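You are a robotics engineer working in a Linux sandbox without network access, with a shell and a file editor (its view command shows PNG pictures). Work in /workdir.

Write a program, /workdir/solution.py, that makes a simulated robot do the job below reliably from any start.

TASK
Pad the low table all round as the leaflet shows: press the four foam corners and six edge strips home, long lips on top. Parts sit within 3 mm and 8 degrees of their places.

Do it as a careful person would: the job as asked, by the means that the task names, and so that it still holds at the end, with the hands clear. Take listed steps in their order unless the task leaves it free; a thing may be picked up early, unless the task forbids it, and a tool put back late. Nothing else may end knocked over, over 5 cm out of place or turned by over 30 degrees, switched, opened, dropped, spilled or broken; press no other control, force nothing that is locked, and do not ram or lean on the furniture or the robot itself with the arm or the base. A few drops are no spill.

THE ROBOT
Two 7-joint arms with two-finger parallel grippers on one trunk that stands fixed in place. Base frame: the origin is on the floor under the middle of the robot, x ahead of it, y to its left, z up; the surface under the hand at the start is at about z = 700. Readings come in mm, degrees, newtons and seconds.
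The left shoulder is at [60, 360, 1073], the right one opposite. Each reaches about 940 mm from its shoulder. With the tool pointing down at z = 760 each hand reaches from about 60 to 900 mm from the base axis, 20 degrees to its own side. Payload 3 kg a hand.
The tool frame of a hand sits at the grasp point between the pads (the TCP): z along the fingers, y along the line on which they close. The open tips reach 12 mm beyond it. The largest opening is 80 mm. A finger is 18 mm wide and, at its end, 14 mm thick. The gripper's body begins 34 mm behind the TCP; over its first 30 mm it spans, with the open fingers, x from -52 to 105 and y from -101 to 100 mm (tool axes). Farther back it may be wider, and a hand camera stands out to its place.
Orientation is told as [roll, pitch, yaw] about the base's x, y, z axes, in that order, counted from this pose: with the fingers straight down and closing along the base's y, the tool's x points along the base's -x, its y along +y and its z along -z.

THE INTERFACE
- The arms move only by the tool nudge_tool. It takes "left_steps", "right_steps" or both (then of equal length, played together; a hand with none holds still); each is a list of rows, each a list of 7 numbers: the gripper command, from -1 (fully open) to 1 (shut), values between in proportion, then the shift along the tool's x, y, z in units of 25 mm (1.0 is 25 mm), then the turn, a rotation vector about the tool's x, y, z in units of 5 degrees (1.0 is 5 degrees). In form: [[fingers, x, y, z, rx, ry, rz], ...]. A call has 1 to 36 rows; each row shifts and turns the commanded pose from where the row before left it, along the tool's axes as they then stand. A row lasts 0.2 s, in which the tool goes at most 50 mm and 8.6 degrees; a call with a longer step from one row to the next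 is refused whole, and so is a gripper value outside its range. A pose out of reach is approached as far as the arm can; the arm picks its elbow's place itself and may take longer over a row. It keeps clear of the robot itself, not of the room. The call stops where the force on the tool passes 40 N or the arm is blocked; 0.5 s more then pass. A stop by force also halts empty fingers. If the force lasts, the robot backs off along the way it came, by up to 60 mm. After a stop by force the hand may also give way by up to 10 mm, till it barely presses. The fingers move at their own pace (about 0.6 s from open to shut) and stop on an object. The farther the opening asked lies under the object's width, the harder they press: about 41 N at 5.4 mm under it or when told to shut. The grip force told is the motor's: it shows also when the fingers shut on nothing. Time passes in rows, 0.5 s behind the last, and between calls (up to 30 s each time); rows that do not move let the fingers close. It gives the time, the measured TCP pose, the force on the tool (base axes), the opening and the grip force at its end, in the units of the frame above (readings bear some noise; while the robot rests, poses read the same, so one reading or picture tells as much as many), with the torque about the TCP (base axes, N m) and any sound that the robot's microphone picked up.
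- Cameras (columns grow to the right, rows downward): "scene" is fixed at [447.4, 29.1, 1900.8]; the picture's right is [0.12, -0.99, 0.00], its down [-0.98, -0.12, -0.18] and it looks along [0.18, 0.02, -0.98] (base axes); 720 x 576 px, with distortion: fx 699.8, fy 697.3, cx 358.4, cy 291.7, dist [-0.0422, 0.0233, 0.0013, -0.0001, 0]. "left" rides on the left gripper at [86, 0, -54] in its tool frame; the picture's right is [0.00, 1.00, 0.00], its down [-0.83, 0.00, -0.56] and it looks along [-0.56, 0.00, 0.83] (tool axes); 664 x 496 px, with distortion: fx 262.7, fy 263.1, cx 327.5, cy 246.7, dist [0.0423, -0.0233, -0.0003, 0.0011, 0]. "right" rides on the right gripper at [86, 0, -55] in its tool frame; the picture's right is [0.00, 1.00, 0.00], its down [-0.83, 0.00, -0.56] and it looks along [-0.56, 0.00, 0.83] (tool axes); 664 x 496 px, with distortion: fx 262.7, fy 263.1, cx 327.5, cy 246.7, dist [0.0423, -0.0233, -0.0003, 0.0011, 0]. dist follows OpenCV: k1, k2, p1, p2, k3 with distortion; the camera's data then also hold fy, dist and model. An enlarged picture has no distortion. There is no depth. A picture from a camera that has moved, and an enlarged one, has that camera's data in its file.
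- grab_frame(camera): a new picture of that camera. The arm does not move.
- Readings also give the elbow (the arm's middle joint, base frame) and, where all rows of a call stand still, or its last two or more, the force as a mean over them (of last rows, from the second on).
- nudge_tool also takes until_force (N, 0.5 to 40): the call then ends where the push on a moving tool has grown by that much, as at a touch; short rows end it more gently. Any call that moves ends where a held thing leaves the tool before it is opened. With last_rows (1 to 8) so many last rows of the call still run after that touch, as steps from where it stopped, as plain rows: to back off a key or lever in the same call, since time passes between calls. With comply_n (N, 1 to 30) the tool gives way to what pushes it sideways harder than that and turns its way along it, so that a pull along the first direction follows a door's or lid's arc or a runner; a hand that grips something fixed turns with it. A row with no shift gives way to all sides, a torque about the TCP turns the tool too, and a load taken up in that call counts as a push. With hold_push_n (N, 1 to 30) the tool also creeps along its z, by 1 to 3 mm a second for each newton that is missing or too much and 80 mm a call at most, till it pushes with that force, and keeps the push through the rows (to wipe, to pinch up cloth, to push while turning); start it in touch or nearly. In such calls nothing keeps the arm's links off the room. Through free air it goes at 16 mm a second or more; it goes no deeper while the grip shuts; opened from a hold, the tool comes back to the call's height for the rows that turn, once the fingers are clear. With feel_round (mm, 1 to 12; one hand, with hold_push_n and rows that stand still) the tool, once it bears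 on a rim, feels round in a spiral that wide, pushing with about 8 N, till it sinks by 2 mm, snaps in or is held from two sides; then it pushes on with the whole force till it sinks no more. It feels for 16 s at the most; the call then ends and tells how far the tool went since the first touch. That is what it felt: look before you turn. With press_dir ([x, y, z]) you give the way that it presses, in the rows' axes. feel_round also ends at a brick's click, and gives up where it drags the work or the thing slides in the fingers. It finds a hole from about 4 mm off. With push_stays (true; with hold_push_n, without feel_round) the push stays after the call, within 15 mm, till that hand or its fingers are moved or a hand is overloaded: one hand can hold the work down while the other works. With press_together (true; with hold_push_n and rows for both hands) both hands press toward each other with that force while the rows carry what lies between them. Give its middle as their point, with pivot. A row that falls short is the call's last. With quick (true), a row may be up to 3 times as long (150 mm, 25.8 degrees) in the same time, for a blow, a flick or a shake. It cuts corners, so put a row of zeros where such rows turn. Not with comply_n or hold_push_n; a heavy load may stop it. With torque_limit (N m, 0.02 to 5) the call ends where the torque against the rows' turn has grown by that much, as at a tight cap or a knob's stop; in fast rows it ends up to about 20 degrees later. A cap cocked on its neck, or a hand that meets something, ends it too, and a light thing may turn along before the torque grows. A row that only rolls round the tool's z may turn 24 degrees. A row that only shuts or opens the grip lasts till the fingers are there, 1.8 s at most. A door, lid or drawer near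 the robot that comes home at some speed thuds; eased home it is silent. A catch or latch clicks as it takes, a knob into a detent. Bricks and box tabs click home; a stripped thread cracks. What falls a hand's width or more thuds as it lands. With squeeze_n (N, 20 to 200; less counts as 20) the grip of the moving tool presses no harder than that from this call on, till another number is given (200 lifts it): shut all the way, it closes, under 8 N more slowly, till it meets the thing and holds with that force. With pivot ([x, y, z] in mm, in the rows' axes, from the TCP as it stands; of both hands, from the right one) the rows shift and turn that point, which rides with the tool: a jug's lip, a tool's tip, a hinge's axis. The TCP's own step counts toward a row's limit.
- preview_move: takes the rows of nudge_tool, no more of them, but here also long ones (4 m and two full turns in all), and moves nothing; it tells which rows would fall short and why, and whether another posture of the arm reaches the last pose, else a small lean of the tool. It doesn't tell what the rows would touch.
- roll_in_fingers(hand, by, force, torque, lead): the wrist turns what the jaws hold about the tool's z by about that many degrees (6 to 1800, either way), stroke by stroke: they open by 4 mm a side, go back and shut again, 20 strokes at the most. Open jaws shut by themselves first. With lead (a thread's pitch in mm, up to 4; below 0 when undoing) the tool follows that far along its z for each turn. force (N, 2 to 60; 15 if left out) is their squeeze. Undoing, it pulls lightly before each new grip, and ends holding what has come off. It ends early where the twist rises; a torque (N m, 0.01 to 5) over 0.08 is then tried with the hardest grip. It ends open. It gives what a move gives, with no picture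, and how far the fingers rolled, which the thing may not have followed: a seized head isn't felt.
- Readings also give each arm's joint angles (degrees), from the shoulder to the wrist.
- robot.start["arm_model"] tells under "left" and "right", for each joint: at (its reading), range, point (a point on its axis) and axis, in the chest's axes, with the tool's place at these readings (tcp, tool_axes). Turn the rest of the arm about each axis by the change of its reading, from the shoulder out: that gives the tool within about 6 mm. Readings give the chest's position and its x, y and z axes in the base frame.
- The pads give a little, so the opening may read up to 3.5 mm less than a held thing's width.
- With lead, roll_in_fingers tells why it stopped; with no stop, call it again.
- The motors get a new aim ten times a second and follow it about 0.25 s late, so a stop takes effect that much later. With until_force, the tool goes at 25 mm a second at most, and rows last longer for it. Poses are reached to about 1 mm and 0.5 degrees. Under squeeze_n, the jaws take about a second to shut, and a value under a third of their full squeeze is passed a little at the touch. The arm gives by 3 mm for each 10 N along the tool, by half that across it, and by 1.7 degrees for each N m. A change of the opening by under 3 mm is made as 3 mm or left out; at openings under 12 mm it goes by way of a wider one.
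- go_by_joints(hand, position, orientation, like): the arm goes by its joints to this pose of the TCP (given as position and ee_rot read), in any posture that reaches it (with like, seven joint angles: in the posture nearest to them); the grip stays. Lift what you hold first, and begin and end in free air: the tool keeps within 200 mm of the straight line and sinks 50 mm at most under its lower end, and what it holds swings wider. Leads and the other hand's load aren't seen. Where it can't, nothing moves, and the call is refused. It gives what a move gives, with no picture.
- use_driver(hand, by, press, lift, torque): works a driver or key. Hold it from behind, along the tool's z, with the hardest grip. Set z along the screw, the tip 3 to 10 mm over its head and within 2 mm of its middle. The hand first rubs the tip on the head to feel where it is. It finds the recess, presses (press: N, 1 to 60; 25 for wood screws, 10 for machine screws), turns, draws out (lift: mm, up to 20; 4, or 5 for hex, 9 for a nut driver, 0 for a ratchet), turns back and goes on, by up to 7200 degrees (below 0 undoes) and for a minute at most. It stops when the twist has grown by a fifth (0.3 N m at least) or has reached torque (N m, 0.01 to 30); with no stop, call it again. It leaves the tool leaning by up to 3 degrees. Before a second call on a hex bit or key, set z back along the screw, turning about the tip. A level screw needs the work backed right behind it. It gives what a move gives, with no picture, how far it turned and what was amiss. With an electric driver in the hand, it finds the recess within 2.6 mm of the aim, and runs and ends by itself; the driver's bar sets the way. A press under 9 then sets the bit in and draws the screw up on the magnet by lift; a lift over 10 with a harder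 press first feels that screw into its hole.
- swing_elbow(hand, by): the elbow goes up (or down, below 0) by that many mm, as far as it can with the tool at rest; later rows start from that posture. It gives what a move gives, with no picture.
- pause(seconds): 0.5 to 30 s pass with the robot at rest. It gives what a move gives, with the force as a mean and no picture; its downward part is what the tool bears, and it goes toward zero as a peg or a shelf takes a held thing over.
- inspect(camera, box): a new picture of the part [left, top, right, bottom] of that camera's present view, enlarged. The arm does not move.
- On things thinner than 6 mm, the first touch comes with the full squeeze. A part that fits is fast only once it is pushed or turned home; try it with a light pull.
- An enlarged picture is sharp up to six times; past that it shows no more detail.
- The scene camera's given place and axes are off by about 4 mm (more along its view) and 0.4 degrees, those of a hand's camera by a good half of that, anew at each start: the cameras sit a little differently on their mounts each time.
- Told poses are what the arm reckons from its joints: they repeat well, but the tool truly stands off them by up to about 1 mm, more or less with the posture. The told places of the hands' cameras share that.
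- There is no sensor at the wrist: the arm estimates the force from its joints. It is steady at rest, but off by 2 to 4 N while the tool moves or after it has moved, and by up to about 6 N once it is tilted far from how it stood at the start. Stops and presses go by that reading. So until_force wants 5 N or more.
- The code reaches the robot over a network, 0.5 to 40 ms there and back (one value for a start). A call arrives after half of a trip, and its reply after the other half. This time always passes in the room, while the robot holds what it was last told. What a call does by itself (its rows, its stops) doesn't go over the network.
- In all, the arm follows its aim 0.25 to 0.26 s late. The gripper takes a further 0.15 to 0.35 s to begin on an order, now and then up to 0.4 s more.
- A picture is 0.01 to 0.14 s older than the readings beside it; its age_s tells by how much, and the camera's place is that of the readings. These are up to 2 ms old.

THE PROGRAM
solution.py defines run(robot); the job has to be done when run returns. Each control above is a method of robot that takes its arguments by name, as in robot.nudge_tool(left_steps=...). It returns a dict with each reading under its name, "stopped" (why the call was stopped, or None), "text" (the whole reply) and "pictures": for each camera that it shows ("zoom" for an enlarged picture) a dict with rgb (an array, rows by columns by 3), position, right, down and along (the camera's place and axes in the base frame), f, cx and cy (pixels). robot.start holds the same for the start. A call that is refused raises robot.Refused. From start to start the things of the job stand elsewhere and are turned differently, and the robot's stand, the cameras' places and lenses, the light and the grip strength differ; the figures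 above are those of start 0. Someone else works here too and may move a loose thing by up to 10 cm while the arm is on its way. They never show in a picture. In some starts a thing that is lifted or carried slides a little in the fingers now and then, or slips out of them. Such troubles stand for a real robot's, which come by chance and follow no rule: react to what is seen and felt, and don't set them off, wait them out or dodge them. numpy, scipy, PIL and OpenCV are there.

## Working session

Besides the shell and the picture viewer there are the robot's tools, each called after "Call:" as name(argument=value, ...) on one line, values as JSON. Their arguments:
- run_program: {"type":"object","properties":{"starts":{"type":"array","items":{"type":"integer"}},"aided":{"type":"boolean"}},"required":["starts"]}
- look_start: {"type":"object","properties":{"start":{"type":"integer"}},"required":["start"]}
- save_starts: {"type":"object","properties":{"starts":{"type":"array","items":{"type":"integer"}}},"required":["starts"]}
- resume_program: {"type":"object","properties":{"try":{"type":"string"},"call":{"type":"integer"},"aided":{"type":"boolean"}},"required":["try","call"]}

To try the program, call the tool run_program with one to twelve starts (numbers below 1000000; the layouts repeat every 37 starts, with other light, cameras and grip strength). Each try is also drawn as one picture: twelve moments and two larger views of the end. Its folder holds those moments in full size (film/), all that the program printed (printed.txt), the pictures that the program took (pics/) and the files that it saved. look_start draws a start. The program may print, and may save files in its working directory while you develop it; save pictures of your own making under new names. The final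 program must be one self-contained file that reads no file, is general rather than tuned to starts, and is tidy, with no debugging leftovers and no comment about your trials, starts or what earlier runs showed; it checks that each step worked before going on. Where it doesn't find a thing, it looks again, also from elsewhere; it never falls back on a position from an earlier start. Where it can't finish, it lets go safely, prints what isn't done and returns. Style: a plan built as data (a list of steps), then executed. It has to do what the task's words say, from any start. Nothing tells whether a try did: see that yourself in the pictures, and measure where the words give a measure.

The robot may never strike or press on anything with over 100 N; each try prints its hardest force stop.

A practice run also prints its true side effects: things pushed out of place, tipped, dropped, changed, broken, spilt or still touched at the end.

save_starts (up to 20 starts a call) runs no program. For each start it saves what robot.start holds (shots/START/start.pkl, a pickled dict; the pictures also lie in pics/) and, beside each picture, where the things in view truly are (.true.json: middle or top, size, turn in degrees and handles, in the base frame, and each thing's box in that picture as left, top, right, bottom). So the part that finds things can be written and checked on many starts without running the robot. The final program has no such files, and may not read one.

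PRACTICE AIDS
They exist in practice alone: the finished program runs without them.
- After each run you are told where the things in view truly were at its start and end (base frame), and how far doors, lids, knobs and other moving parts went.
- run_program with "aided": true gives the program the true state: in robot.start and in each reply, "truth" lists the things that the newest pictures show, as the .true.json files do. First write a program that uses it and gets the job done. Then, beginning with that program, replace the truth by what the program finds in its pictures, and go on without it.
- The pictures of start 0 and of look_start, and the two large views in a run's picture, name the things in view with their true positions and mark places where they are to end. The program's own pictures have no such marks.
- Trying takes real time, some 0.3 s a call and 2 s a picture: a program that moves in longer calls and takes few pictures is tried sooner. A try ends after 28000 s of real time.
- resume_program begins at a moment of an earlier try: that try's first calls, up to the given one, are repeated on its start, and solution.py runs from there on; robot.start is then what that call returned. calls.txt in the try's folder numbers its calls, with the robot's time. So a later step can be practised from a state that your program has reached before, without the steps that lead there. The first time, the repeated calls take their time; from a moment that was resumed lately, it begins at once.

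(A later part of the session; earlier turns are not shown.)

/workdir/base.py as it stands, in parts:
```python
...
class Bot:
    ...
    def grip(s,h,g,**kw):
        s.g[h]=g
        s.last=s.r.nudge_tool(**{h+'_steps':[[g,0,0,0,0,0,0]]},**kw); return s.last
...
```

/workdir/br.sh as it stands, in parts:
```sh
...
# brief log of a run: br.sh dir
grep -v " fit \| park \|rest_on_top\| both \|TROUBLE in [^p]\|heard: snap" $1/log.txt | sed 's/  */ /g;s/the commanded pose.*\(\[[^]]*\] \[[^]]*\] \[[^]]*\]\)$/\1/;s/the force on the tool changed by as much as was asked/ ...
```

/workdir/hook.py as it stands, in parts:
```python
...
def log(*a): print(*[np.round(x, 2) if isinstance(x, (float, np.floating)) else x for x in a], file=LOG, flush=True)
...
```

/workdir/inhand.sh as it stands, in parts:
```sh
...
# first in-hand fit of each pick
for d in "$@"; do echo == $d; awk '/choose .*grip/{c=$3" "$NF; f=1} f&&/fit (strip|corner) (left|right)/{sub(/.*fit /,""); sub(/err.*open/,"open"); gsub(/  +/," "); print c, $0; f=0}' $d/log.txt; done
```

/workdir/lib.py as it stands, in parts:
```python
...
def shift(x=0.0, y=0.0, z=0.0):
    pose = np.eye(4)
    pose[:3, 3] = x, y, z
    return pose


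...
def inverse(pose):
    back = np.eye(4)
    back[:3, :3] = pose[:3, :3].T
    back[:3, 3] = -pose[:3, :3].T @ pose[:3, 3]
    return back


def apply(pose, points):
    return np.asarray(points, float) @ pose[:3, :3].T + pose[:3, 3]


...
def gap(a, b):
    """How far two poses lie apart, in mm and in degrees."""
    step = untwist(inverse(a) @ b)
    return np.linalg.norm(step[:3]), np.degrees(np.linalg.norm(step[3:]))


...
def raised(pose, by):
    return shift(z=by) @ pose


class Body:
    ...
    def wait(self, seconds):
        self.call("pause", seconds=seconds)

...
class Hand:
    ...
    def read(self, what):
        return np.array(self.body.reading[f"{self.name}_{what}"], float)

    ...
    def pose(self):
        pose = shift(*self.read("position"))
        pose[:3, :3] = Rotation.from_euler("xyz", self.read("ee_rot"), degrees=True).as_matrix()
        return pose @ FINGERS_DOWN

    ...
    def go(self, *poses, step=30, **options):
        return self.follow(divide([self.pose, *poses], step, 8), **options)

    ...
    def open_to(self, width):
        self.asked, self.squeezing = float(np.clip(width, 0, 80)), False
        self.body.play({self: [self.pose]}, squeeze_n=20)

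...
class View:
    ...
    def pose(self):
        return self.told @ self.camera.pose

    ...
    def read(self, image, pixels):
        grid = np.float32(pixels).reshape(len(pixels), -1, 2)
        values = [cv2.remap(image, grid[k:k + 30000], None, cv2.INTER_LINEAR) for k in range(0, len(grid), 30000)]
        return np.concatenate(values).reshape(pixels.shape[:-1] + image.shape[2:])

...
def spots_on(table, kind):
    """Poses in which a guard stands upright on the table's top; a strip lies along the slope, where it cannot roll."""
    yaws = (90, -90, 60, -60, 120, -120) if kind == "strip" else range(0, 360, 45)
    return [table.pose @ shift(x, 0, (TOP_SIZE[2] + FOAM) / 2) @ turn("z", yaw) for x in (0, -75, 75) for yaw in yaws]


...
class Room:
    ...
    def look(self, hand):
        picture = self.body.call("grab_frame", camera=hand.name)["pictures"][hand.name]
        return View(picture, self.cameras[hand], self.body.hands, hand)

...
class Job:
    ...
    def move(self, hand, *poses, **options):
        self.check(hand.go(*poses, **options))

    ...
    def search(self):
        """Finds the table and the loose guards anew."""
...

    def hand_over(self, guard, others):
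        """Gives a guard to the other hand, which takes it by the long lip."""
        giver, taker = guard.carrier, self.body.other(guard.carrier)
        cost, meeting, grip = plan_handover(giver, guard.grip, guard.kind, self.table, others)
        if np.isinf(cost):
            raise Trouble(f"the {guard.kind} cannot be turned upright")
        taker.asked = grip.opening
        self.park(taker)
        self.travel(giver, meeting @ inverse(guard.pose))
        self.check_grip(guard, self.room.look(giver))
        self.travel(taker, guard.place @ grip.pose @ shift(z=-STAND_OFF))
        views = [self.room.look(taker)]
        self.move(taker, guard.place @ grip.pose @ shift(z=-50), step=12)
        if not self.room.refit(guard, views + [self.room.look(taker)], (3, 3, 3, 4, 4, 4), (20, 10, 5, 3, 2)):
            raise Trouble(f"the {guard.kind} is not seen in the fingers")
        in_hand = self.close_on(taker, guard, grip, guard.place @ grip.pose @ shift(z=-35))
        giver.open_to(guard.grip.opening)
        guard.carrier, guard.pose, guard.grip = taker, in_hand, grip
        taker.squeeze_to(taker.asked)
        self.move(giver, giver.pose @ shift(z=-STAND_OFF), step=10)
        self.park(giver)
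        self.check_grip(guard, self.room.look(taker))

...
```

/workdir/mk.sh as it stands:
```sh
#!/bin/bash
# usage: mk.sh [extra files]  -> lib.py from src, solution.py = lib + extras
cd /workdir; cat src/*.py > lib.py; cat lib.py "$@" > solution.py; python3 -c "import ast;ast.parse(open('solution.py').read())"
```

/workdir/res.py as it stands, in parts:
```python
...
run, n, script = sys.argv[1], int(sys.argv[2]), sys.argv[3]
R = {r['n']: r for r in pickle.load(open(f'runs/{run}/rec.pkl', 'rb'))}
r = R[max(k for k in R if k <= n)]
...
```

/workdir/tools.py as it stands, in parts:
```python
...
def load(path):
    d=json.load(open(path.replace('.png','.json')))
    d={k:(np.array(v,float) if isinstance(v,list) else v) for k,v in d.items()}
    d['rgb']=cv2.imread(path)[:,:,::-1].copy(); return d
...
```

```bash
cd /workdir && for r in $(ls runs | cut -d_ -f1 | sort -u | tail -32); do d=$(ls -d runs/${r}_* | head -1); n=$(ls -d runs/${r}_* | wc -l); echo "$r n=$n $(grep -h '^SQUEEZE' $d/solution.py | cut -c1-60) picks=$(cat runs/${r}_*/log.txt 2>/dev/null | grep -c 'close_on') left=$(cat runs/${r}_*/log.txt 2>/dev/null| grep -v TROUBLE | grep -c 'left the tool') thud=$(cat runs/${r}_*/log.txt 2>/dev/null| grep -c 'thud') setd=$(cat runs/${r}_*/log.txt 2>/dev/null| grep -c ' set_down $')"; done; cat t55.py; python3 t55.py 041 039
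```

```text
013 n=2  picks=0 left=0 thud=0 setd=0
014 n=1  picks=0 left=0 thud=0 setd=0
015 n=1  picks=0 left=0 thud=0 setd=0
016 n=1  picks=0 left=0 thud=0 setd=0
017 n=3  picks=0 left=0 thud=0 setd=0
018 n=6  picks=0 left=0 thud=0 setd=0
019 n=2  picks=0 left=0 thud=1 setd=0
020 n=2  picks=0 left=0 thud=1 setd=0
021 n=1  picks=0 left=0 thud=0 setd=0
022 n=1  picks=0 left=0 thud=0 setd=0
023 n=2  picks=0 left=4 thud=1 setd=0
024 n=1  picks=0 left=2 thud=0 setd=0
025 n=12 SQUEEZE = {"strip": 9.5, "corner": 13.0}  # how far the fing picks=0 left=26 thud=1 setd=0
026 n=2  picks=0 left=0 thud=0 setd=0
027 n=2 SQUEEZE = {"strip": 7.5, "corner": 12.0}  # how far the fing picks=0 left=12 thud=2 setd=0
028 n=1 SQUEEZE = {"strip": 7.5, "corner": 12.0}  # how far the fing picks=0 left=3 thud=1 setd=0
029 n=4 SQUEEZE = {"strip": 11.0, "corner": 20.0}  # how far the fin picks=0 left=4 thud=2 setd=0
030 n=12 SQUEEZE = {"strip": 11.0, "corner": 20.0}  # how far the fin picks=0 left=13 thud=2 setd=8
031 n=1 SQUEEZE = {"strip": 11.0, "corner": 20.0}  # how far the fin picks=0 left=0 thud=0 setd=0
032 n=1 SQUEEZE = {"strip": 19.0, "corner": 27.0}  # how far the fin picks=0 left=0 thud=0 setd=1
033 n=1 SQUEEZE = {"strip": 19.0, "corner": 27.0}  # how far the fin picks=0 left=0 thud=0 setd=1
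034 n=1 SQUEEZE = {"strip": 19.0, "corner": 27.0}  # how far the fin picks=0 left=2 thud=0 setd=1
035 n=12 SQUEEZE = {"strip": 19.0, "corner": 27.0}  # how far the fin picks=0 left=12 thud=2 setd=28
036 n=1 SQUEEZE = {"strip": 19.0, "corner": 27.0}  # how far the fin picks=0 left=0 thud=0 setd=0
037 n=1 SQUEEZE = {"strip": 19.0, "corner": 27.0}  # how far the fin picks=0 left=0 thud=0 setd=0
038 n=1 SQUEEZE = {"strip": 19.0, "corner": 27.0}  # how far the fin picks=0 left=0 thud=0 setd=1
039 n=12 SQUEEZE = {"strip": 19.0, "corner": 27.0}  # how far the fin picks=0 left=9 thud=4 setd=11
040 n=1 SQUEEZE = {"strip": 19.0, "corner": 27.0}  # how far the fin picks=0 left=2 thud=0 setd=0
041 n=12 SQUEEZE = {"strip": 19.0, "corner": 27.0}  # how far the fin picks=178 left=31 thud=8 setd=49
042 n=1 SQUEEZE = {"strip": 19.0, "corner": 27.0}  # how far the fin picks=0 left=1 thud=0 setd=0
043 n=1 SQUEEZE = {"strip": 19.0, "corner": 27.0}  # how far the fin picks=0 left=0 thud=0 setd=0
044 n=1 SQUEEZE = {"strip": 19.0, "corner": 27.0}  # how far the fin picks=0 left=0 thud=1 setd=0
import re,glob,sys
for d in sorted(sum([glob.glob(f'runs/{a}_start*') for a in sys.argv[1:]],[])):
    T={int(l.split()[0]):float(l.split()[1]) for l in open(d+'/calls.txt') if l[0].isdigit()}
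    L=open(d+'/log.txt').read().splitlines(); pick=0; grasp=None; out=[]; stage=''; kind=''
    for i,l in enumerate(L):
        m=re.search(r'#(\d+) close_on',l) or (re.search(r'#(\d+) fit \w+ None ok',l) if 'examine' in L[i-1] and '041' not in d else None)
        if m: grasp=int(m.group(1)); pick+=1; stage='carry'; nfit=0
        m=re.search(r'fit (corner|strip) ',l)
        if m: kind=m.group(1)[0]
        if 'take_places' in l and grasp: stage='lineup0'; nfit=0
        if stage.startswith('lineup') and 'fit table' in l: nfit+=1; stage=f'lineup{nfit}'
        if 'rest_on_top' in l: stage='push'
        if 'set_down' in l: stage='setdown'
        if 'push_home' in l: stage='after'
        m=re.search(r'#(\d+) stopped in row (\d+) .*left the tool',l)
        if m:
            lost=any('TROUBLE' in x for x in L[i+1:i+3])
            if lost: out.append(f'p{pick}{kind} {stage} r{m.group(2)} +{T[int(m.group(1))]-T[grasp]:.0f}s')
            else: out.append(f'(p{pick}{kind} {stage})')
    print(d[5:],pick,' | '.join(out))
039_start12 1 p1c lineup1 r4 +31s
039_start19 10 
039_start20 10 
039_start21 10 
039_start24 20 (p6c after) | p7s lineup2 r3 +34s
039_start25 10 (p2c push) | (p2c after)
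039_start26 16 (p4c push) | p14s setdown r1 +44s
039_start27 10 p6c carry r11 +20s | p7c carry r3 +12s
039_start29 11 
039_start31 13 
039_start36 10 
039_start4 10 
041_start10 15 p4s carry r3 +2s | p11s setdown r8 +11s
041_start12 9 p1c lineup1 r5 +20s
041_start16 13 (p7c after) | p9s carry r9 +23s
041_start17 10 
041_start2 23 (p8c after) | p14s carry r1 +1s | (p18s carry) | (p19s lineup0) | p21s carry r3 +2s | p22s carry r3 +3s | p23s carry r3 +2s
041_start24 36 (p22s carry) | (p26s carry) | p26s carry r4 +16s | (p28s carry) | p30s carry r1 +1s | (p36s carry)
041_start25 16 p11c carry r11 +10s | (p12c after)
041_start27 7 p1c carry r13 +9s | (p2c push) | (p2c push) | (p2c push)
041_start30 15 p6c carry r13 +10s | (p9c after) | (p10c after)
041_start31 15 
041_start32 10 
041_start8 9 p1c lineup1 r5 +21s | (p2c after) | p3c carry r9 +10s | (p9c after)
```

```bash
cd /workdir && grep -n "fit corner \(left\|right\)" runs/030_start*/log.txt | head -8 | cut -c1-220; grep -n "fit corner \(left\|right\)" runs/041_start17/log.txt | head -8 | cut -c1-220; grep -h "open .*N" runs/041_start1[27]/log.txt | head -0; cat > t57.py <<'E'
import re,glob,sys,numpy as np
for a in sys.argv[1:]:
    rows={'corner':[],'strip':[]}
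    for d in sorted(glob.glob(f'runs/{a}_start*')):
        first=False
        for l in open(d+'/log.txt'):
            if 'choose' in l: first=True
            m=re.search(r'#(\d+) fit (\w+) (left|right) (\w+) .*moved \[(.*?)\] err \[(.*?)\] dyaw (\S+) tilt ([\d.]+)/(\d+)(?: open ([\d.]+) ([\d.]+)N)?',l)
            if m and first:
                first=False; mv=np.array(m.group(5).split(),float)
                rows[m.group(2)].append([mv[2],np.hypot(*mv[3:5]),float(m.group(10) or 0),float(m.group(11) or 0)])
    for k,r in rows.items():
        r=np.array(r); P=[0,5,25,50,75,90,95,100]
        print(a,k,len(r),'dz',np.percentile(r[:,0],P).round(1),'tilt',np.percentile(r[:,1],P).round(1),'open',np.median(r[:,2]),'N',np.percentile(r[:,3],[5,50,95]))
E
python3 t57.py 025 030 035 039 041
```

```text
runs/030_start10/log.txt:19:  #42 fit corner right ok 0.83 85 moved [-0.3 -2.6 -0.7 -2.3 -1.  -0.1] err [-0.7 -3.1 -0.5] dyaw -0.4 tilt 4.4/90 open 50.8 7.8N
runs/030_start10/log.txt:22:  #50 fit corner right ok 0.90 93 moved [-0.3 -0.6 -0.6  0.4  0.3 -0.3] err [-1.  -3.6 -0.5] dyaw -0.7 tilt 4.1/89 open 50.8 7.1N
runs/030_start10/log.txt:24:  #56 fit corner right ok 0.90 93 moved [ 0.6  1.1  0.4 -1.5 -0.2 -1.6] err [-0.9 -2.2  0.7] dyaw -0.0 tilt 5.8/88 open 67.3 16.5N
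runs/030_start10/log.txt:26:  #62 fit corner right ok 0.89 89 moved [-0.2 -0.1  0.1 -0.  -0.2  0.2] err [-0.6 -1.3  0.4] dyaw 0.0 tilt 4.5/87 open 67.3 16.1N
runs/030_start10/log.txt:28:  #66 fit corner right ok 0.88 88 moved [0.3 0.1 0.3 0.1 0.1 0. ] err [ 0. -2.  1.] dyaw -0.3 tilt 4.3/88 open 67.3 16.6N
runs/030_start10/log.txt:39:  #101 fit corner right ok 0.93 100 moved [ 0.8 -2.7 -1.6 -2.4 -1.  -0.2] err [-0.2 -3.3 -0.3] dyaw -0.6 tilt 5.5/95 open 51.2 7.4N
runs/030_start10/log.txt:42:  #108 fit corner right ok 0.92 96 moved [-0.2 -0.4  0.2 -0.1  0.3  0.5] err [-0.1 -3.3 -0.3] dyaw 0.3 tilt 3.5/94 open 51.2 7.1N
runs/030_start10/log.txt:44:  #111 fit corner right ok 0.92 92 moved [ 0.5  1.1  0.3 -1.2 -0.3 -1.9] err [ 0.5 -1.5  0.6] dyaw 0.0 tilt 5.0/94 open 67.3 16.2N
20:  #49 fit corner right ok 0.55 59 moved [-3.1 -0.   0.2  0.1  1.3 -3.7] err [-3.9 -1.3 -1.1] dyaw -2.8 tilt 4.2/87 open 44.0 11.6N gap 3.9
23:  #57 fit corner right ok 0.61 67 moved [-0.4 -0.8 -0.2  1.   1.9  0.5] err [-4.8 -2.7 -1. ] dyaw -3.1 tilt 4.6/89 open 44.0 11.8N gap 5.6
25:  #59 fit corner right ok 0.79 87 moved [ 1.6 -0.5 -1.6 -2.5 -2.9  1.2] err [-2.1 -1.1  0.3] dyaw -0.0 tilt 5.4/91 open 64.9 23.2N gap 4.5
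27:  #65 fit corner right ok 0.78 84 moved [ 0.4  0.6 -0.3  0.1 -0.5  0.3] err [-2.  -1.2  0.7] dyaw 0.3 tilt 2.7/89 open 65.8 21.4N gap 4.5
29:  #68 fit corner right ok 0.83 90 moved [-0.5 -0.2  0.6  0.1  0.2 -0.2] err [-2.4 -0.5  0.6] dyaw -0.4 tilt 3.5/88 open 65.8 21.6N gap 4.1
42:  #109 fit corner right ok 0.80 90 moved [ 1.3 -1.3  0.3 -3.8  0.2  2.4] err [ 0.8 -2.9 -0.8] dyaw 2.1 tilt 5.9/91 open 44.2 11.0N gap 1.0
45:  #117 fit corner right ok 0.80 88 moved [ 0.2 -0.3  0.2 -0.4 -0.   0.2] err [ 0.5 -3.1 -1.5] dyaw 2.1 tilt 3.7/91 open 44.2 11.5N gap 0.5
47:  #123 fit corner right ok 0.98 122 moved [ 0.   2.1  0.5  2.5 -2.1 -2.1] err [ 0.1 -0.7  0.1] dyaw -0.3 tilt 4.0/94 open 66.0 21.8N gap 1.1
025 corner 29 dz [-4.3 -2.5 -1.3 -0.6  0.3  0.6  1.3  1.4] tilt [0.4 0.6 0.8 1.8 2.2 2.9 3.1 5.6] open 56.0 N [2.44 3.5  4.3 ]
025 strip 18 dz [-1.9 -1.6 -1.2 -0.8 -0.6 -0.   0.3  0.5] tilt [0.3 0.4 0.6 0.8 1.5 2.1 2.3 2.8] open 29.35 N [3.255 4.    4.88 ]
030 corner 35 dz [-5.  -3.  -1.8 -0.9  0.   0.4  0.6  1.5] tilt [1.  1.3 2.  2.8 3.9 5.6 6.9 8.2] open 50.5 N [5.2 6.3 7.8]
030 strip 35 dz [-2.4 -2.2 -1.9 -1.5 -1.  -0.4  1.9  2.6] tilt [ 0.   0.4  1.1  1.5  3.3 10.2 11.  11.4] open 28.0 N [4.07 5.   6.93]
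035 corner 52 dz [-2.6 -1.6 -0.8 -0.2  0.3  0.7  0.9  1.4] tilt [0.1 0.8 1.5 2.5 3.7 5.1 6.6 7.4] open 44.2 N [10.5   13.4   15.725]
035 strip 72 dz [-4.6 -3.7 -2.8 -2.3 -1.9 -1.3 -1.1  0. ] tilt [ 0.5  1.3  2.   2.5  4.1  4.9  6.3 10.3] open 23.0 N [13.965 15.1   18.39 ]
039 corner 48 dz [-2.7 -2.2 -0.9 -0.2  0.3  0.8  0.9  1.5] tilt [1.  1.1 2.2 3.2 3.9 4.8 5.1 6. ] open 44.6 N [11.135 13.6   15.865]
039 strip 70 dz [-4.8 -3.4 -2.6 -2.2 -1.6 -1.1 -0.7  5. ] tilt [ 0.7  1.2  1.9  2.9  3.6  5.   8.8 15. ] open 22.8 N [13.89  15.7   17.855]
041 corner 54 dz [-3.4 -1.9 -0.6  0.   0.7  1.   1.7  4.6] tilt [ 0.   0.9  2.2  3.3  3.9  5.4  7.  10. ] open 44.1 N [11.   13.4  16.27]
041 strip 93 dz [-3.7 -3.1 -2.7 -2.2 -1.5 -0.4  1.2  3.1] tilt [ 0.7  1.   1.9  2.8  5.1  7.3  9.6 14.5] open 22.4 N [13.7  16.   18.78]
```

```bash
cd /workdir && cat > t58.py <<'E'
import re,glob,sys,pickle,numpy as np
exec(open('lib.py').read())
for d in sorted(sum([glob.glob(f'runs/{a}_start*') for a in sys.argv[1:]],[])):
    L=open(d+'/log.txt').read().splitlines(); R=pickle.load(open(d+'/rec.pkl','rb')); grip=None
    for i,l in enumerate(L):
        m=re.search(r'choose .* grip (\d+)',l)
        if m: grip=int(m.group(1))
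        m=re.match(r'#(\d+) t=\d+ set_down',l)
        if m:
            n=int(m.group(1)); rest=[]
            for x in L[i+1:]:
                if re.search('choose|recover|withdraw',x): break
                rest.append(x)
            ho=any('hand_over' in x for x in rest); tr=[x for x in rest if 'TROUBLE in set_down' in x]
            fit=[x for x in rest if re.search(r'fit (strip|corner) (left|right)',x)]
            f=re.search(r'fit (\w)\w+ \w+ (\w+ \S+) .*err (\[.*?\]) dyaw \S+ tilt (\S+) open (\S+) (\S+)',fit[-1]).groups() if fit else ''
            touch=[re.search(r'row (\d+)',x).group(1) for x in rest if 'as much as was asked' in x]
            nend=[int(k) for x in L[i+1+len(rest):i+2+len(rest)] for k in re.findall(r'#(\d+)',x)]
            after=next((r for r in R if nend and r['n']>nend[0] and any('foam' in t['name'] and t['centre'][2]>858 for t in r['reading'].get('truth',[]))),None)
            top=[(t['name'][5],t['tilt']) for t in after['reading']['truth'] if 'foam' in t['name'] and 'size' in t and t['centre'][2]>858] if after and after['n']<nend[0]+12 else '?'
            print(d[5:],n,'g',grip,'HO' if ho else '',re.sub(' +',' ',' '.join(f)),'touch',touch,tr[0][22:70] if tr else top)
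E
python3 t58.py 039 041
```

```text
039_start24 786 g 246 HO s FAIL 0.41 [-4.6 -1.3 -5.3] 3.1/93 16.6 6.6N touch [] [('e', 151)]
039_start24 852 g 366 HO s FAIL 0.43 [ 0.7 -2.8 0. ] 3.0/14 22.1 19.9N touch [] [('e', 25)]
039_start24 908 g 156 HO s ok 0.82 [-0.7 -4.8 -2.1] 3.8/97 20.2 17.0N touch [] [('e', 90)]
039_start26 39 g 4  c ok 0.78 [-3. 2.7 -1.2] 5.1/87 44.6 13.8N touch ['9'] [('c', 88)]
039_start26 124 g 0  c ok 0.62 [-5.4 3.3 -0.7] 4.2/90 44.6 14.5N touch ['8'] [('c', 90)]
039_start26 424 g 7  c ok 0.58 [-3.1 -3.6 -2. ] 6.8/87 44.6 15.5N touch [] [('c', 88)]
039_start26 670 g 10  s ok 0.94 [-2.3 -0.8 -1.2] 2.5/87 22.8 16.8N touch [] [('e', 175)]
039_start26 799 g 246 HO s ok 0.80 [-1.9 -0.3 -1.9] 54.9/121 21.8 17.8N touch [] the strip is not in the fingers
039_start26 851 g 187 HO s ok 0.88 [-0.5 8.2 -1.7] 1.8/92 21.1 17.0N touch ['9'] [('e', 88)]
039_start29 325 g 7  c ok 0.82 [-3.2 -1.6 -1.5] 8.7/85 45.2 12.9N touch ['9'] [('c', 84), ('c', 84), ('e', 85), ('e', 85)]
039_start31 748 g 187 HO s ok 0.81 [ 0. 4. -2.1] 5.0/89 20.7 16.7N touch [] [('e', 90)]
041_start10 306 g 10  s ok 0.87 [ 0.7 -0.6 -1.4] 2.8/94 23.8 15.8N touch ['10'] [('e', 90)]
041_start10 686 g 96   touch [] stopped in row 8 (right hand): the held thing le
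041_start10 721 g 99  s ok 0.96 [-2.6 -2.5 -1.1] 6.5/90 24.4 14.6N touch ['9'] [('e', 174)]
041_start10 772 g 398 HO s ok 0.95 [-2.2 -3.5 -2.4] 64.4/118 22.4 14.6N touch [] there is no room to set the strip down
041_start10 800 g 398 HO s FAIL 0.46 [-3.8 2.6 -8.1] 11.0/109 17.8 11.4N touch [] there is no room to set the strip down
041_start10 819 g 398 HO s FAIL 0.49 [-3.6 3.2 -8.5] 0.3/105 17.8 10.2N touch [] the strip is not seen in the fingers
041_start10 826 g 398 HO s FAIL 0.37 [-3.4 3.2 -7.8] 0.2/105 17.8 10.1N touch [] the strip is not seen in the fingers
041_start10 833 g 398 HO s FAIL 0.26 [-3.1 2.3 -8.1] 0.2/105 17.5 10.4N touch [] the strip is not seen in the fingers
041_start10 840 g 398 HO s FAIL 0.39 [-3.5 2.5 -8.3] 0.3/105 17.8 10.7N touch ['22'] the strip is not seen in the fingers
041_start12 150 g 7  c ok 0.83 [-3.4 -2.3 -3.5] 7.4/86 44.0 12.8N touch ['10'] [('c', 87)]
041_start12 258 g 10  s ok 0.84 [-0.6 1.6 -1.9] 3.6/95 22.2 16.3N touch ['11'] [('e', 90)]
041_start12 358 g 10  s ok 0.91 [-0.4 2.1 -1.9] 3.5/91 22.0 16.3N touch ['11'] [('e', 152)]
041_start16 453 g 4  c ok 0.86 [-1.8 -0.4 -0.3] 4.6/90 44.0 10.8N touch ['8'] [('c', 84), ('c', 88)]
041_start16 815 g 2  s ok 0.85 [-0.2 2. -1.7] 6.0/91 22.0 15.8N touch ['10'] [('c', 84), ('e', 85), ('e', 85), ('e', 87)]
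041_start2 192 g 4  s ok 0.99 [-1.9 0.6 -4. ] 7.0/91 22.4 14.7N touch ['10'] [('c', 85), ('e', 84)]
041_start2 229 g 10  s ok 0.85 [-1.1 2.1 -3.1] 8.0/83 24.3 14.5N touch ['10'] [('c', 85), ('e', 161)]
041_start2 715 g 13  s ok 0.93 [-0.5 -1.2 5. ] 7.3/78 34.8 17.1N touch ['5'] [('c', 85), ('e', 96), ('e', 84), ('e', 177), ('e', 84)]
041_start2 896 g 298 HO s ok 0.90 [-0.7 -1.2 -1.2] 56.2/121 22.4 16.3N touch [] the strip is not in the fingers
041_start2 965 g 298 HO s FAIL 0.43 [-5.1 0.6 -3.8] 6.4/85 16.7 6.4N touch ['13'] [('c', 85), ('e', 84), ('e', 157), ('e', 84)]
041_start2 1029 g 418 HO s ok 0.84 [-0.8 0.7 1.1] 105.7/80 24.0 15.6N touch [] the strip is not in the fingers
041_start24 176 g 11  s ok 0.87 [ 1. -0.9 -1.3] 5.8/92 22.4 15.9N touch ['11'] [('e', 90)]
041_start24 208 g 9  s ok 0.90 [ 0.4 -0.4 -0.5] 3.4/94 22.4 14.5N touch ['11'] [('e', 175)]
041_start24 253 g 10  s ok 0.91 [ 2.4 0.7 -0. ] 2.5/95 22.7 15.0N touch ['12'] [('e', 175), ('e', 92)]
041_start24 353 g 11  s ok 0.87 [ 0.7 -0.5 -1.2] 5.5/90 22.4 15.5N touch ['10'] [('e', 175), ('e', 88)]
041_start24 667 g 11  s ok 0.80 [-2.4 -0.5 -0.5] 3.7/94 22.4 14.7N touch ['9'] [('e', 175), ('e', 150)]
041_start24 800 g 328 HO s ok 0.95 [-0.6 -1. -3.8] 2.4/94 22.4 13.7N touch ['11'] [('e', 177), ('e', 150)]
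041_start24 870 g 418 HO s ok 0.96 [ 1.7 1.1 -0.8] 4.7/93 22.1 14.8N touch ['11'] [('e', 177), ('e', 174)]
041_start24 940 g 328 HO s ok 0.98 [ 0.9 -0.4 -4.2] 2.5/98 22.7 13.6N touch ['13'] [('e', 88), ('e', 174)]
041_start24 1067 g 298 HO s ok 0.93 [-0.7 -0.9 -2.5] 56.1/122 20.5 17.7N touch [] the strip is not in the fingers
041_start24 1141 g 299 HO s ok 0.99 [-2.6 -1. -0.9] 3.2/88 22.7 13.4N touch ['11'] [('e', 175)]
041_start24 1219 g 298 HO s FAIL 0.14 [-3.8 13.6 22.2] 3.1/122 17.0 9.0N touch [] stopped in row 4 (right hand): the held thing le
041_start24 1290 g 298 HO s ok 0.92 [-0.5 -1.9 -2. ] 41.8/134 20.5 17.8N touch [] the strip is not in the fingers
041_start24 1361 g 298 HO s ok 0.86 [-0.8 -2.2 -3. ] 56.1/121 20.8 17.3N touch [] the strip is not in the fingers
041_start24 1433 g 298 HO s FAIL 0.38 [-4.5 -0.7 -3.6] 3.0/92 16.3 6.4N touch ['13'] [('e', 176)]
041_start24 1506 g 328 HO s ok 0.99 [ 0.9 -0.4 -3.4] 3.1/94 22.7 13.8N touch ['12'] [('e', 177)]
041_start24 1578 g 298 HO s ok 0.89 [-0.9 -2. -2.3] 40.7/135 20.8 18.0N touch [] the strip is not in the fingers
041_start25 185 g 2  s ok 0.87 [-0.1 0.3 -0.3] 1.2/96 20.7 18.6N touch ['11'] [('e', 90)]
041_start25 217 g 10  s ok 0.85 [ 1.4 0.9 -0.1] 0.7/97 21.7 17.7N touch ['11'] [('e', 90)]
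041_start25 270 g 11  s ok 0.99 [-0.6 0.2 2.7] 0.6/89 33.4 21.1N touch ['10'] [('e', 90)]
041_start25 305 g 10  s ok 0.84 [ 1.4 1. -0.6] 2.5/96 21.7 19.0N touch ['10'] [('e', 90)]
041_start25 395 g 2  s ok 0.84 [ 0.1 0.6 -0.7] 1.3/96 21.1 18.2N touch ['11'] [('e', 90)]
041_start27 209 g 7  c ok 0.75 [-2.3 -2.9 -1.7] 4.3/89 44.2 14.4N touch ['11'] [('c', 87)]
041_start30 431 g 102 HO c ok 0.91 [-1.5 8.2 -3.1] 3.9/86 42.4 16.0N touch ['12'] [('c', 92)]
041_start30 545 g 13  c ok 0.95 [-0.3 0.3 -0.2] 3.5/92 65.2 17.7N touch ['9'] [('c', 92)]
041_start30 646 g 30  c ok 0.97 [-0.5 -2.4 0.6] 3.2/92 66.0 18.4N touch ['9'] [('c', 92)]
041_start31 634 g 11  s ok 0.91 [ 1.3 0.4 -1.7] 3.1/88 23.3 14.3N touch ['11'] [('e', 152)]
041_start31 755 g 418 HO s ok 0.88 [ 0.4 0.3 -1.7] 3.0/84 24.1 14.1N touch ['11'] [('e', 150)]
041_start31 835 g 419 HO s ok 0.50 [-5.3 2.9 -3.8] 4.6/90 16.6 5.4N touch ['11'] [('e', 92)]
041_start8 210 g 122 HO c ok 0.87 [-1.8 -7.8 -1.4] 6.9/92 41.9 17.0N touch ['11'] [('c', 94)]
```

```bash
cd /workdir && cat x11.py; sed -n '/^#208 /,+12p' runs/041_start24/log.txt | cut -c1-200; awk '$1>=208 && $1<=218' runs/041_start24/calls.txt | cut -c1-200;  sed -n '/^#634 /,+8p' runs/041_start31/log.txt | cut -c1-200; python3 - <<'E'
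import pickle
R=pickle.load(open('runs/041_start24/rec.pkl','rb'))
r=[r for r in R if r['n']>208][0]; print(r['n']); print([t for t in r['reading']['truth'] if 'strip' in t['name']][:2])
E
```

```text
def test(job):
    g = job.held; h = g.carrier; seat = job.seats[0]
    def st(tag):
        t = min([t for t in job.body.reading['truth'] if 'foam' in t['name']], key=lambda t: np.linalg.norm(t['centre'] - g.place[:3, 3]))
        log(tag, job.body.reading['time'], apply(inverse(seat.at(job.table)), g.place[:3, 3]), h.asked, h.opening, h.read('gripper_force'), h.force, t['centre'] - h.pose[:3, 3], t['yaw'], t['tilt'])
    st('start'); log(g.grip.width)
    for under in (20, 14, 9):
        h.squeeze_to(g.grip.width - under); st('eased')
    job.check_grip(g, job.room.look(h))
    for k in range(10):
        h.go(raised(h.pose, -2.3)); st('down')
    job.check_grip(g, job.room.look(h))
    h.squeeze_to(g.grip.width - 27); st('firm')
    job.check_grip(g, job.room.look(h))
#208 t=328 set_down 
#208 t=328 park left
  #211 fit strip right ok 0.90 104 moved [ 0.6 -0.1  0.1 -0.2  0.6  0.1] err [ 0.4 -0.4 -0.5] dyaw -0.8 tilt 3.4/94 open 22.4 14.5N gap 5.2
    #213 stopped in row 11 (right hand): the force on the tool changed by as much as was asked; the commanded pose now  [] [-0.6, 0.8, -2.4] [-0.2, 0.0, 2.8]
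  #216 choose right [596.5  24.8 875.3] grip 10 
  TROUBLE in examine the strip is not where it was
  TROUBLE in pad the strip is not where it was
#221 t=358 recover
#221 t=358 search
  #225 fit table None ok 0.92 255 moved [ 1.6 -1.7 -1.  -0.3 -0.1 -0.1] err [ 1.2 -2.1  0.2] dyaw 0.3 tilt 3.2/3 
  #225 fit strip None ok 0.98 41 moved [ 0.8 -0.2  0.2 -0.  -0.  -0.3] err [ 0.3 -0.3  0.5] dyaw 0.0 tilt 0.4/90 
  #225 fit strip None ok 1.00 53 moved [ 0.4 -0.2 -0.2 -0.   0.  -0.4] err [ 0.2 -0.8  0.3] dyaw 0.1 tilt 0.8/90 
  #225 fit strip None ok 1.00 56 moved [ 0.8 -0.3  0.2 -0.  -0.1  0.9] err [-0.4 -0.3  3.6] dyaw -0.6 tilt 3.7/90 
208 328.0 s grab_frame
209 331.8 s nudge_tool
210 333.7 s nudge_tool
211 333.7 s grab_frame
212 335.1 s nudge_tool
213 337.8 s nudge_tool
214 338.5 s nudge_tool
215 340.1 s nudge_tool
216 342.3 s nudge_tool
217 350.8 s nudge_tool
218 352.3 s nudge_tool
#634 t=759 set_down 
  #636 fit strip left ok 0.91 106 moved [-0.5 -0.3 -0.2 -0.1  1.5  0. ] err [ 1.3  0.4 -1.7] dyaw -0.6 tilt 3.1/88 open 23.3 14.3N gap 5.8
    #638 stopped in row 11 (left hand): the force on the tool changed by as much as was asked; the commanded pose now l [] [0.3, 0.2, 2.6] [-0.1, -0.2, 1.2]
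  #641 choose left [563.1 106.6 872.4] grip 10 
#641 t=770 park right
  TROUBLE in examine the strip is not where it was
  TROUBLE in pad the strip is not where it was
#647 t=789 recover
#647 t=789 search
211
[{'name': 'foam edge strip', 'centre': [711.0, 315.0, 732.0], 'size': [139.0, 34.0, 34.0], 'yaw': -88.0, 'tilt': 90, 'foot_top_z': [715.0, 749.0]}, {'name': 'foam edge strip', 'centre': [597.0, 25.0, 921.0], 'size': [139.0, 34.0, 34.0], 'yaw': 0.0, 'tilt': 94, 'foot_top_z': [900.0, 943.0]}]
```

```bash
cd /workdir && cat > x12.py <<'E'


def test(job):
    g = job.held; h = g.carrier
    spots = spots_on(job.table, g.kind); spot = min(spots, key=lambda s: sum(gap(s, g.place)))
    def st(tag, pic=False):
        if pic: job.room.look(h)
        t = min([t for t in job.body.reading['truth'] if 'foam' in t['name']], key=lambda t: np.linalg.norm(t['centre'] - spot[:3, 3]))
        log(tag, job.body.reading['time'], 'hand', apply(inverse(spot @ inverse(P)), h.pose[:3, 3]), h.asked, h.opening, h.read('gripper_force'), h.force, 'obj', apply(inverse(spot), t['centre']), t['size'], t['yaw'], t['tilt'], t['foot_top_z'])
    P = g.pose
    st('start'); goal = spot @ inverse(g.pose)
    job.move(h, raised(goal, 12), step=10); st('near')
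    h.go(raised(goal, -14), step=2, until_force=6); st('touch', True)
    h.go(raised(h.pose, 1.5)); st('eased')
    h.open_to(g.grip.opening + 12); st('opened', True)
    job.body.wait(1); st('waited', True)
    job.body.wait(2); st('waited', True)
    clear = h.pose @ shift(z=-20)
    job.move(h, clear, step=10); st('clear', True)
E
python3 res.py 041_start24 211 x12.py
```

```text
(no output)
```

Call:
resume_program(try="041_start24", call=211, aided=true)

```text
start 24: the program ran to its end; ended at 346 s after 12 calls; force stops 0; side effects: low strip1 is still touched; picture: runs/045_start24/film.png
truly, at the start (base frame, mm): low table middle [652.0, 20.0, 788.0], turned -168.0 degrees; foam corner piece middle [618.0, 255.0, 732.0], turned 41.0 degrees; foam corner piece middle [617.0, -306.0, 732.0], turned 44.0 degrees; foam corner piece middle [617.0, -404.0, 732.0], turned 47.0 degrees; foam corner piece middle [616.0, 349.0, 732.0], turned 50.0 degrees; foam edge strip middle [711.0, 315.0, 732.0], turned -88.0 degrees; foam edge strip middle [711.0, -355.0, 732.0], turned -93.0 degrees; foam edge strip middle [783.0, 315.0, 732.0], turned -91.0 degrees; foam edge strip middle [783.0, -355.0, 732.0], turned -88.0 degrees; foam edge strip middle [855.0, 315.0, 732.0], turned -93.0 degrees; foam edge strip middle [855.0, -355.0, 732.0], turned -91.0 degrees; sponge middle [572.0, -535.0, 716.0]
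truly, at the end (base frame, mm): low table middle [527.0, 25.0, 780.0], turned 179.0 degrees; foam corner piece middle [618.0, 255.0, 732.0], turned 41.0 degrees; foam corner piece middle [702.0, -87.0, 857.0], turned 44.0 degrees; foam corner piece middle [342.0, -83.0, 837.0], turned -46.0 degrees; foam corner piece middle [616.0, 349.0, 732.0], turned 50.0 degrees; foam edge strip middle [711.0, 315.0, 732.0], turned -88.0 degrees; foam edge strip middle [595.0, 4.0, 875.0], turned -1.0 degrees; foam edge strip middle [783.0, 315.0, 732.0], turned -91.0 degrees; foam edge strip middle [783.0, -355.0, 732.0], turned -88.0 degrees; foam edge strip middle [855.0, 315.0, 732.0], turned -93.0 degrees; foam edge strip middle [855.0, -355.0, 732.0], turned -91.0 degrees; dark work board middle [835.0, -20.0, 707.0], turned -90.0 degrees; guard leaflet middle [1029.0, -20.0, 848.0], turned -90.0 degrees
truly, parts that move: spray bottle trigger turns from 0 (shut) to 20 (open) degrees: -0 at the start, -0 to -0 on the way, -0 at the end
```

```bash
cd /workdir && cat runs/045_start24/log.txt | cut -c1-220; ls runs/045_start24/pics; python3 - <<'E'
from PIL import Image; import glob
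fs=sorted(glob.glob('runs/045_start24/pics/*right.png'))[-5:]
im=Image.new('RGB',(400*3,300*2))
for k,f in enumerate(fs): im.paste(Image.open(f).crop((182,170,482,395)).resize((400,300)),(400*(k%3),300*(k//3)))
im.save('pics/a.png')
E
```

```text
start 333.7 hand [-13.3  19.6 -38.4] 19.03 22.4 14.8 [-0.5  1.7  2.7] obj [-0.1 -2.9 45.6] [139.0, 34.0, 34.0] 0.0 94 [900.0, 943.0]
near 335.6 hand [ -3.1   5.1 -10.8] 19.03 22.4 15.3 [-0.1  1.5  2. ] obj [ 0.1 -0.2 13.7] [139.0, 34.0, 34.0] 0.0 95 [867.0, 910.0]
    #213 stopped in row 11 (right hand): the force on the tool changed by as much as was asked; the commanded pose now  [] [0.6, 0.6, -3.0] [-1.2, 0.9, 2.3]
touch 338.4 hand [ 0.7 -1.4  2.3] 19.03 22.4 14.9 [-1.2  0.9  2.3] obj [-0.7  0.6 -2.3] [139.0, 34.0, 34.0] 0.0 94 [851.0, 896.0]
eased 339.2 hand [ 0.3 -0.9  1.3] 19.03 22.4 14.7 [-0.3  1.8  0.7] obj [-0.8  0.6 -1.3] [139.0, 34.0, 34.0] -1.0 94 [852.0, 897.0]
opened 340.3 hand [ 0.4 -0.5  0.9] 64.03 63.4 0.1 [-0.5  2.3  4.1] obj [-15.8   0.3   0.6] [139.0, 34.0, 34.0] 0.0 145 [848.0, 903.0]
waited 341.9 hand [ 0.4 -0.6  0.8] 64.03 63.4 0.1 [0.2 2.7 4.1] obj [-15.8   0.3   0.6] [139.0, 34.0, 34.0] 0.0 146 [849.0, 904.0]
waited 344.4 hand [ 0.4 -0.6  0.8] 64.03 63.4 0.1 [0.2 2.7 4. ] obj [-15.8   0.3   0.6] [139.0, 34.0, 34.0] 0.0 146 [849.0, 904.0]
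clear 345.5 hand [  0.9  -0.9 -19.2] 64.03 63.7 0.0 [-0.2  0.9  1.3] obj [-20.8   1.3  -0.4] [139.0, 34.0, 34.0] -1.0 158 [849.0, 902.0]
244_right.json
244_right.png
247_right.json
247_right.png
251_right.json
251_right.png
253_right.json
253_right.png
255_right.json
255_right.png
257_right.json
257_right.png
```

View /workdir/pics/a.png

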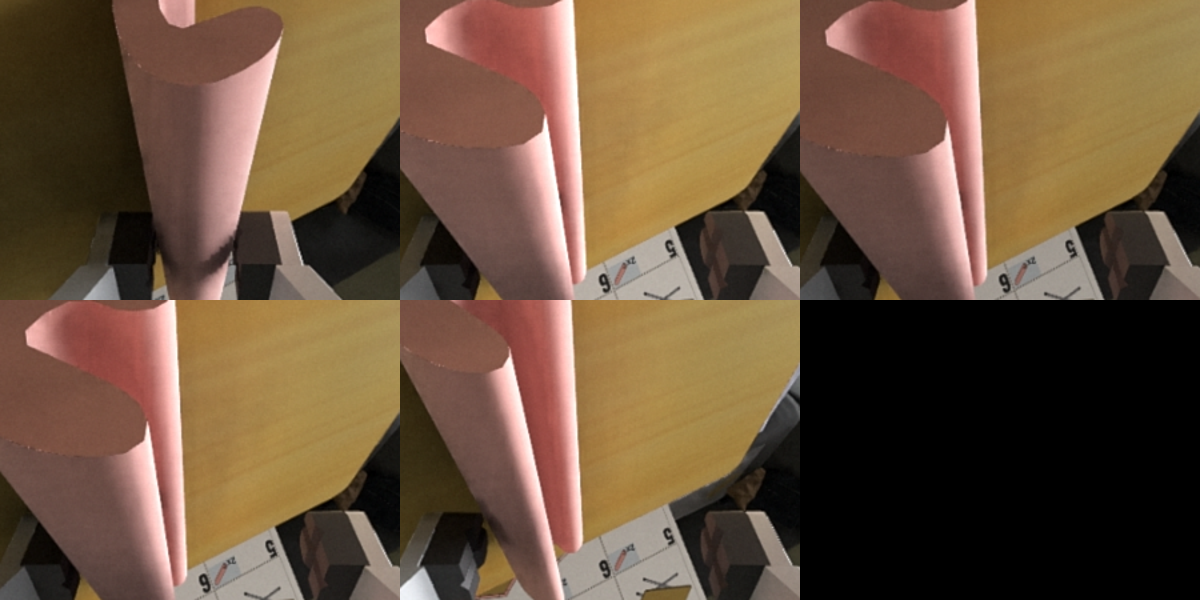

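```bash
cd /workdir && cat > x12.py <<'E'


def test(job):
    g = job.held; h = g.carrier
    spots = spots_on(job.table, g.kind); spot = min(spots, key=lambda s: sum(gap(s, g.place)))
    def st(tag, pic=False):
        if pic: job.room.look(h)
        t = min([t for t in job.body.reading['truth'] if 'foam' in t['name']], key=lambda t: np.linalg.norm(t['centre'] - spot[:3, 3]))
        log(tag, job.body.reading['time'], 'hand', apply(inverse(spot @ inverse(P)), h.pose[:3, 3]), h.asked, h.opening, h.read('gripper_force'), h.force, 'obj', apply(inverse(spot), t['centre']), t['yaw'], t['tilt'], t['foot_top_z'])
    P = g.pose
    st('start'); goal = spot @ inverse(g.pose)
    job.move(h, raised(goal, 12), step=10); st('near')
    h.go(raised(goal, -14), step=2, until_force=6); st('touch')
    h.go(raised(h.pose, 1.5)); st('eased')
    while h.asked < g.grip.opening:
        h.open_to(h.asked + 3.2); st('opened')
    clear = h.pose @ shift(z=-20)
    job.move(h, clear, step=10); st('clear', True)
E
python3 res.py 041_start24 211 x12.py
```

```text
(no output)
```

Call:
resume_program(try="041_start24", call=211, aided=true)

```text
start 24: the program ran to its end; ended at 353 s after 16 calls; force stops 0; side effects: none; picture: runs/046_start24/film.png
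truly, at the start (base frame, mm): low table middle [652.0, 20.0, 788.0], turned -168.0 degrees; foam corner piece middle [618.0, 255.0, 732.0], turned 41.0 degrees; foam corner piece middle [617.0, -306.0, 732.0], turned 44.0 degrees; foam corner piece middle [617.0, -404.0, 732.0], turned 47.0 degrees; foam corner piece middle [616.0, 349.0, 732.0], turned 50.0 degrees; foam edge strip middle [711.0, 315.0, 732.0], turned -88.0 degrees; foam edge strip middle [711.0, -355.0, 732.0], turned -93.0 degrees; foam edge strip middle [783.0, 315.0, 732.0], turned -91.0 degrees; foam edge strip middle [783.0, -355.0, 732.0], turned -88.0 degrees; foam edge strip middle [855.0, 315.0, 732.0], turned -93.0 degrees; foam edge strip middle [855.0, -355.0, 732.0], turned -91.0 degrees; sponge middle [572.0, -535.0, 716.0]
truly, at the end (base frame, mm): low table middle [527.0, 25.0, 780.0], turned 179.0 degrees; foam corner piece middle [618.0, 255.0, 732.0], turned 41.0 degrees; foam corner piece middle [702.0, -87.0, 857.0], turned 44.0 degrees; foam corner piece middle [342.0, -83.0, 837.0], turned -46.0 degrees; foam corner piece middle [616.0, 349.0, 732.0], turned 50.0 degrees; foam edge strip middle [711.0, 315.0, 732.0], turned -88.0 degrees; foam edge strip middle [596.0, 25.0, 874.0], turned -1.0 degrees; foam edge strip middle [783.0, 315.0, 732.0], turned -91.0 degrees; foam edge strip middle [783.0, -355.0, 732.0], turned -88.0 degrees; foam edge strip middle [855.0, 315.0, 732.0], turned -93.0 degrees; foam edge strip middle [855.0, -355.0, 732.0], turned -91.0 degrees; dark work board middle [835.0, -20.0, 707.0], turned -90.0 degrees; guard leaflet middle [1029.0, -20.0, 848.0], turned -90.0 degrees
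```

```bash
cd /workdir && cat runs/046_start24/log.txt | cut -c1-220
```

```text
start 333.7 hand [-13.4  19.7 -38.5] 19.03 22.4 15.3 [-0.5  1.7  2.7] obj [-0.1 -2.9 45.6] 0.0 94 [900.0, 943.0]
near 335.7 hand [ -2.6   4.7 -10.7] 19.03 22.4 14.8 [0.2 1.2 2.2] obj [-0.9  0.8 12.8] 0.0 95 [867.0, 910.0]
    #213 stopped in row 11 (right hand): the force on the tool changed by as much as was asked; the commanded pose now  [] [0.8, 0.7, -3.2] [0.2, 1.7, 1.9]
touch 338.3 hand [ 0.7 -1.6  2.6] 19.03 22.4 15.1 [0.2 1.7 1.9] obj [-0.7  0.6 -2.3] 0.0 95 [851.0, 896.0]
eased 339.0 hand [0.7 0.  1. ] 19.03 22.4 15.3 [-0.3  2.1  1. ] obj [ 0.2  1.5 -0.2] 0.0 94 [853.0, 897.0]
opened 340.4 hand [ 0.  -0.6  1.1] 22.23 26.6 13.4 [-0.3  1.5  1.8] obj [ 0.2  0.6 -1.2] -1.0 91 [853.0, 895.0]
opened 341.2 hand [ 0.  -0.6  1.1] 25.43 25.0 8.1 [-0.3  1.5  1.8] obj [ 0.2  0.6 -1.2] -1.0 91 [853.0, 895.0]
opened 342.8 hand [ 0.  -0.6  1.1] 28.63 23.0 15.7 [-0.4  1.5  1.8] obj [ 0.2  0.6 -1.2] -1.0 93 [852.0, 896.0]
opened 343.7 hand [-0.  -0.5  1. ] 31.83 32.3 0.6 [-0.5  1.7  2.2] obj [ 0.2  0.6 -1.2] -1.0 93 [852.0, 896.0]
opened 344.9 hand [ 0.1 -0.4  0.9] 35.03 35.5 0.4 [-0.7  1.8  2.1] obj [ 0.2  0.6 -1.2] -1.0 91 [853.0, 895.0]
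opened 346.1 hand [ 0.1 -0.3  1. ] 38.23 38.4 0.0 [-0.5  1.6  1.8] obj [ 0.2  0.6 -1.2] -1.0 90 [853.0, 895.0]
opened 347.4 hand [ 0.1 -0.4  0.9] 41.43 41.3 0.0 [-0.5  1.6  1.9] obj [ 0.2  0.6 -1.2] -1.0 90 [853.0, 895.0]
opened 348.6 hand [ 0.1 -0.3  1. ] 44.63 44.5 0.1 [-0.5  1.6  2. ] obj [ 0.2  0.6 -1.2] -1.0 90 [853.0, 895.0]
opened 349.8 hand [ 0.1 -0.3  1. ] 47.83 47.4 0.1 [-0.4  1.6  1.8] obj [ 0.2  0.6 -1.2] -1.0 90 [853.0, 895.0]
opened 351.0 hand [ 0.1 -0.3  1. ] 51.03 51.5 0.1 [-0.5  1.6  1.9] obj [ 0.2  0.6 -1.2] -1.0 90 [853.0, 895.0]
opened 352.2 hand [ 0.1 -0.3  1. ] 54.23 54.4 0.1 [-0.5  1.7  1.9] obj [ 0.2  0.6 -1.2] -1.0 90 [853.0, 895.0]
clear 353.1 hand [  0.8  -0.9 -18.7] 54.23 54.4 0.0 [0.1 1.5 0.5] obj [ 0.2  0.6 -1.2] -1.0 90 [853.0, 895.0]
```

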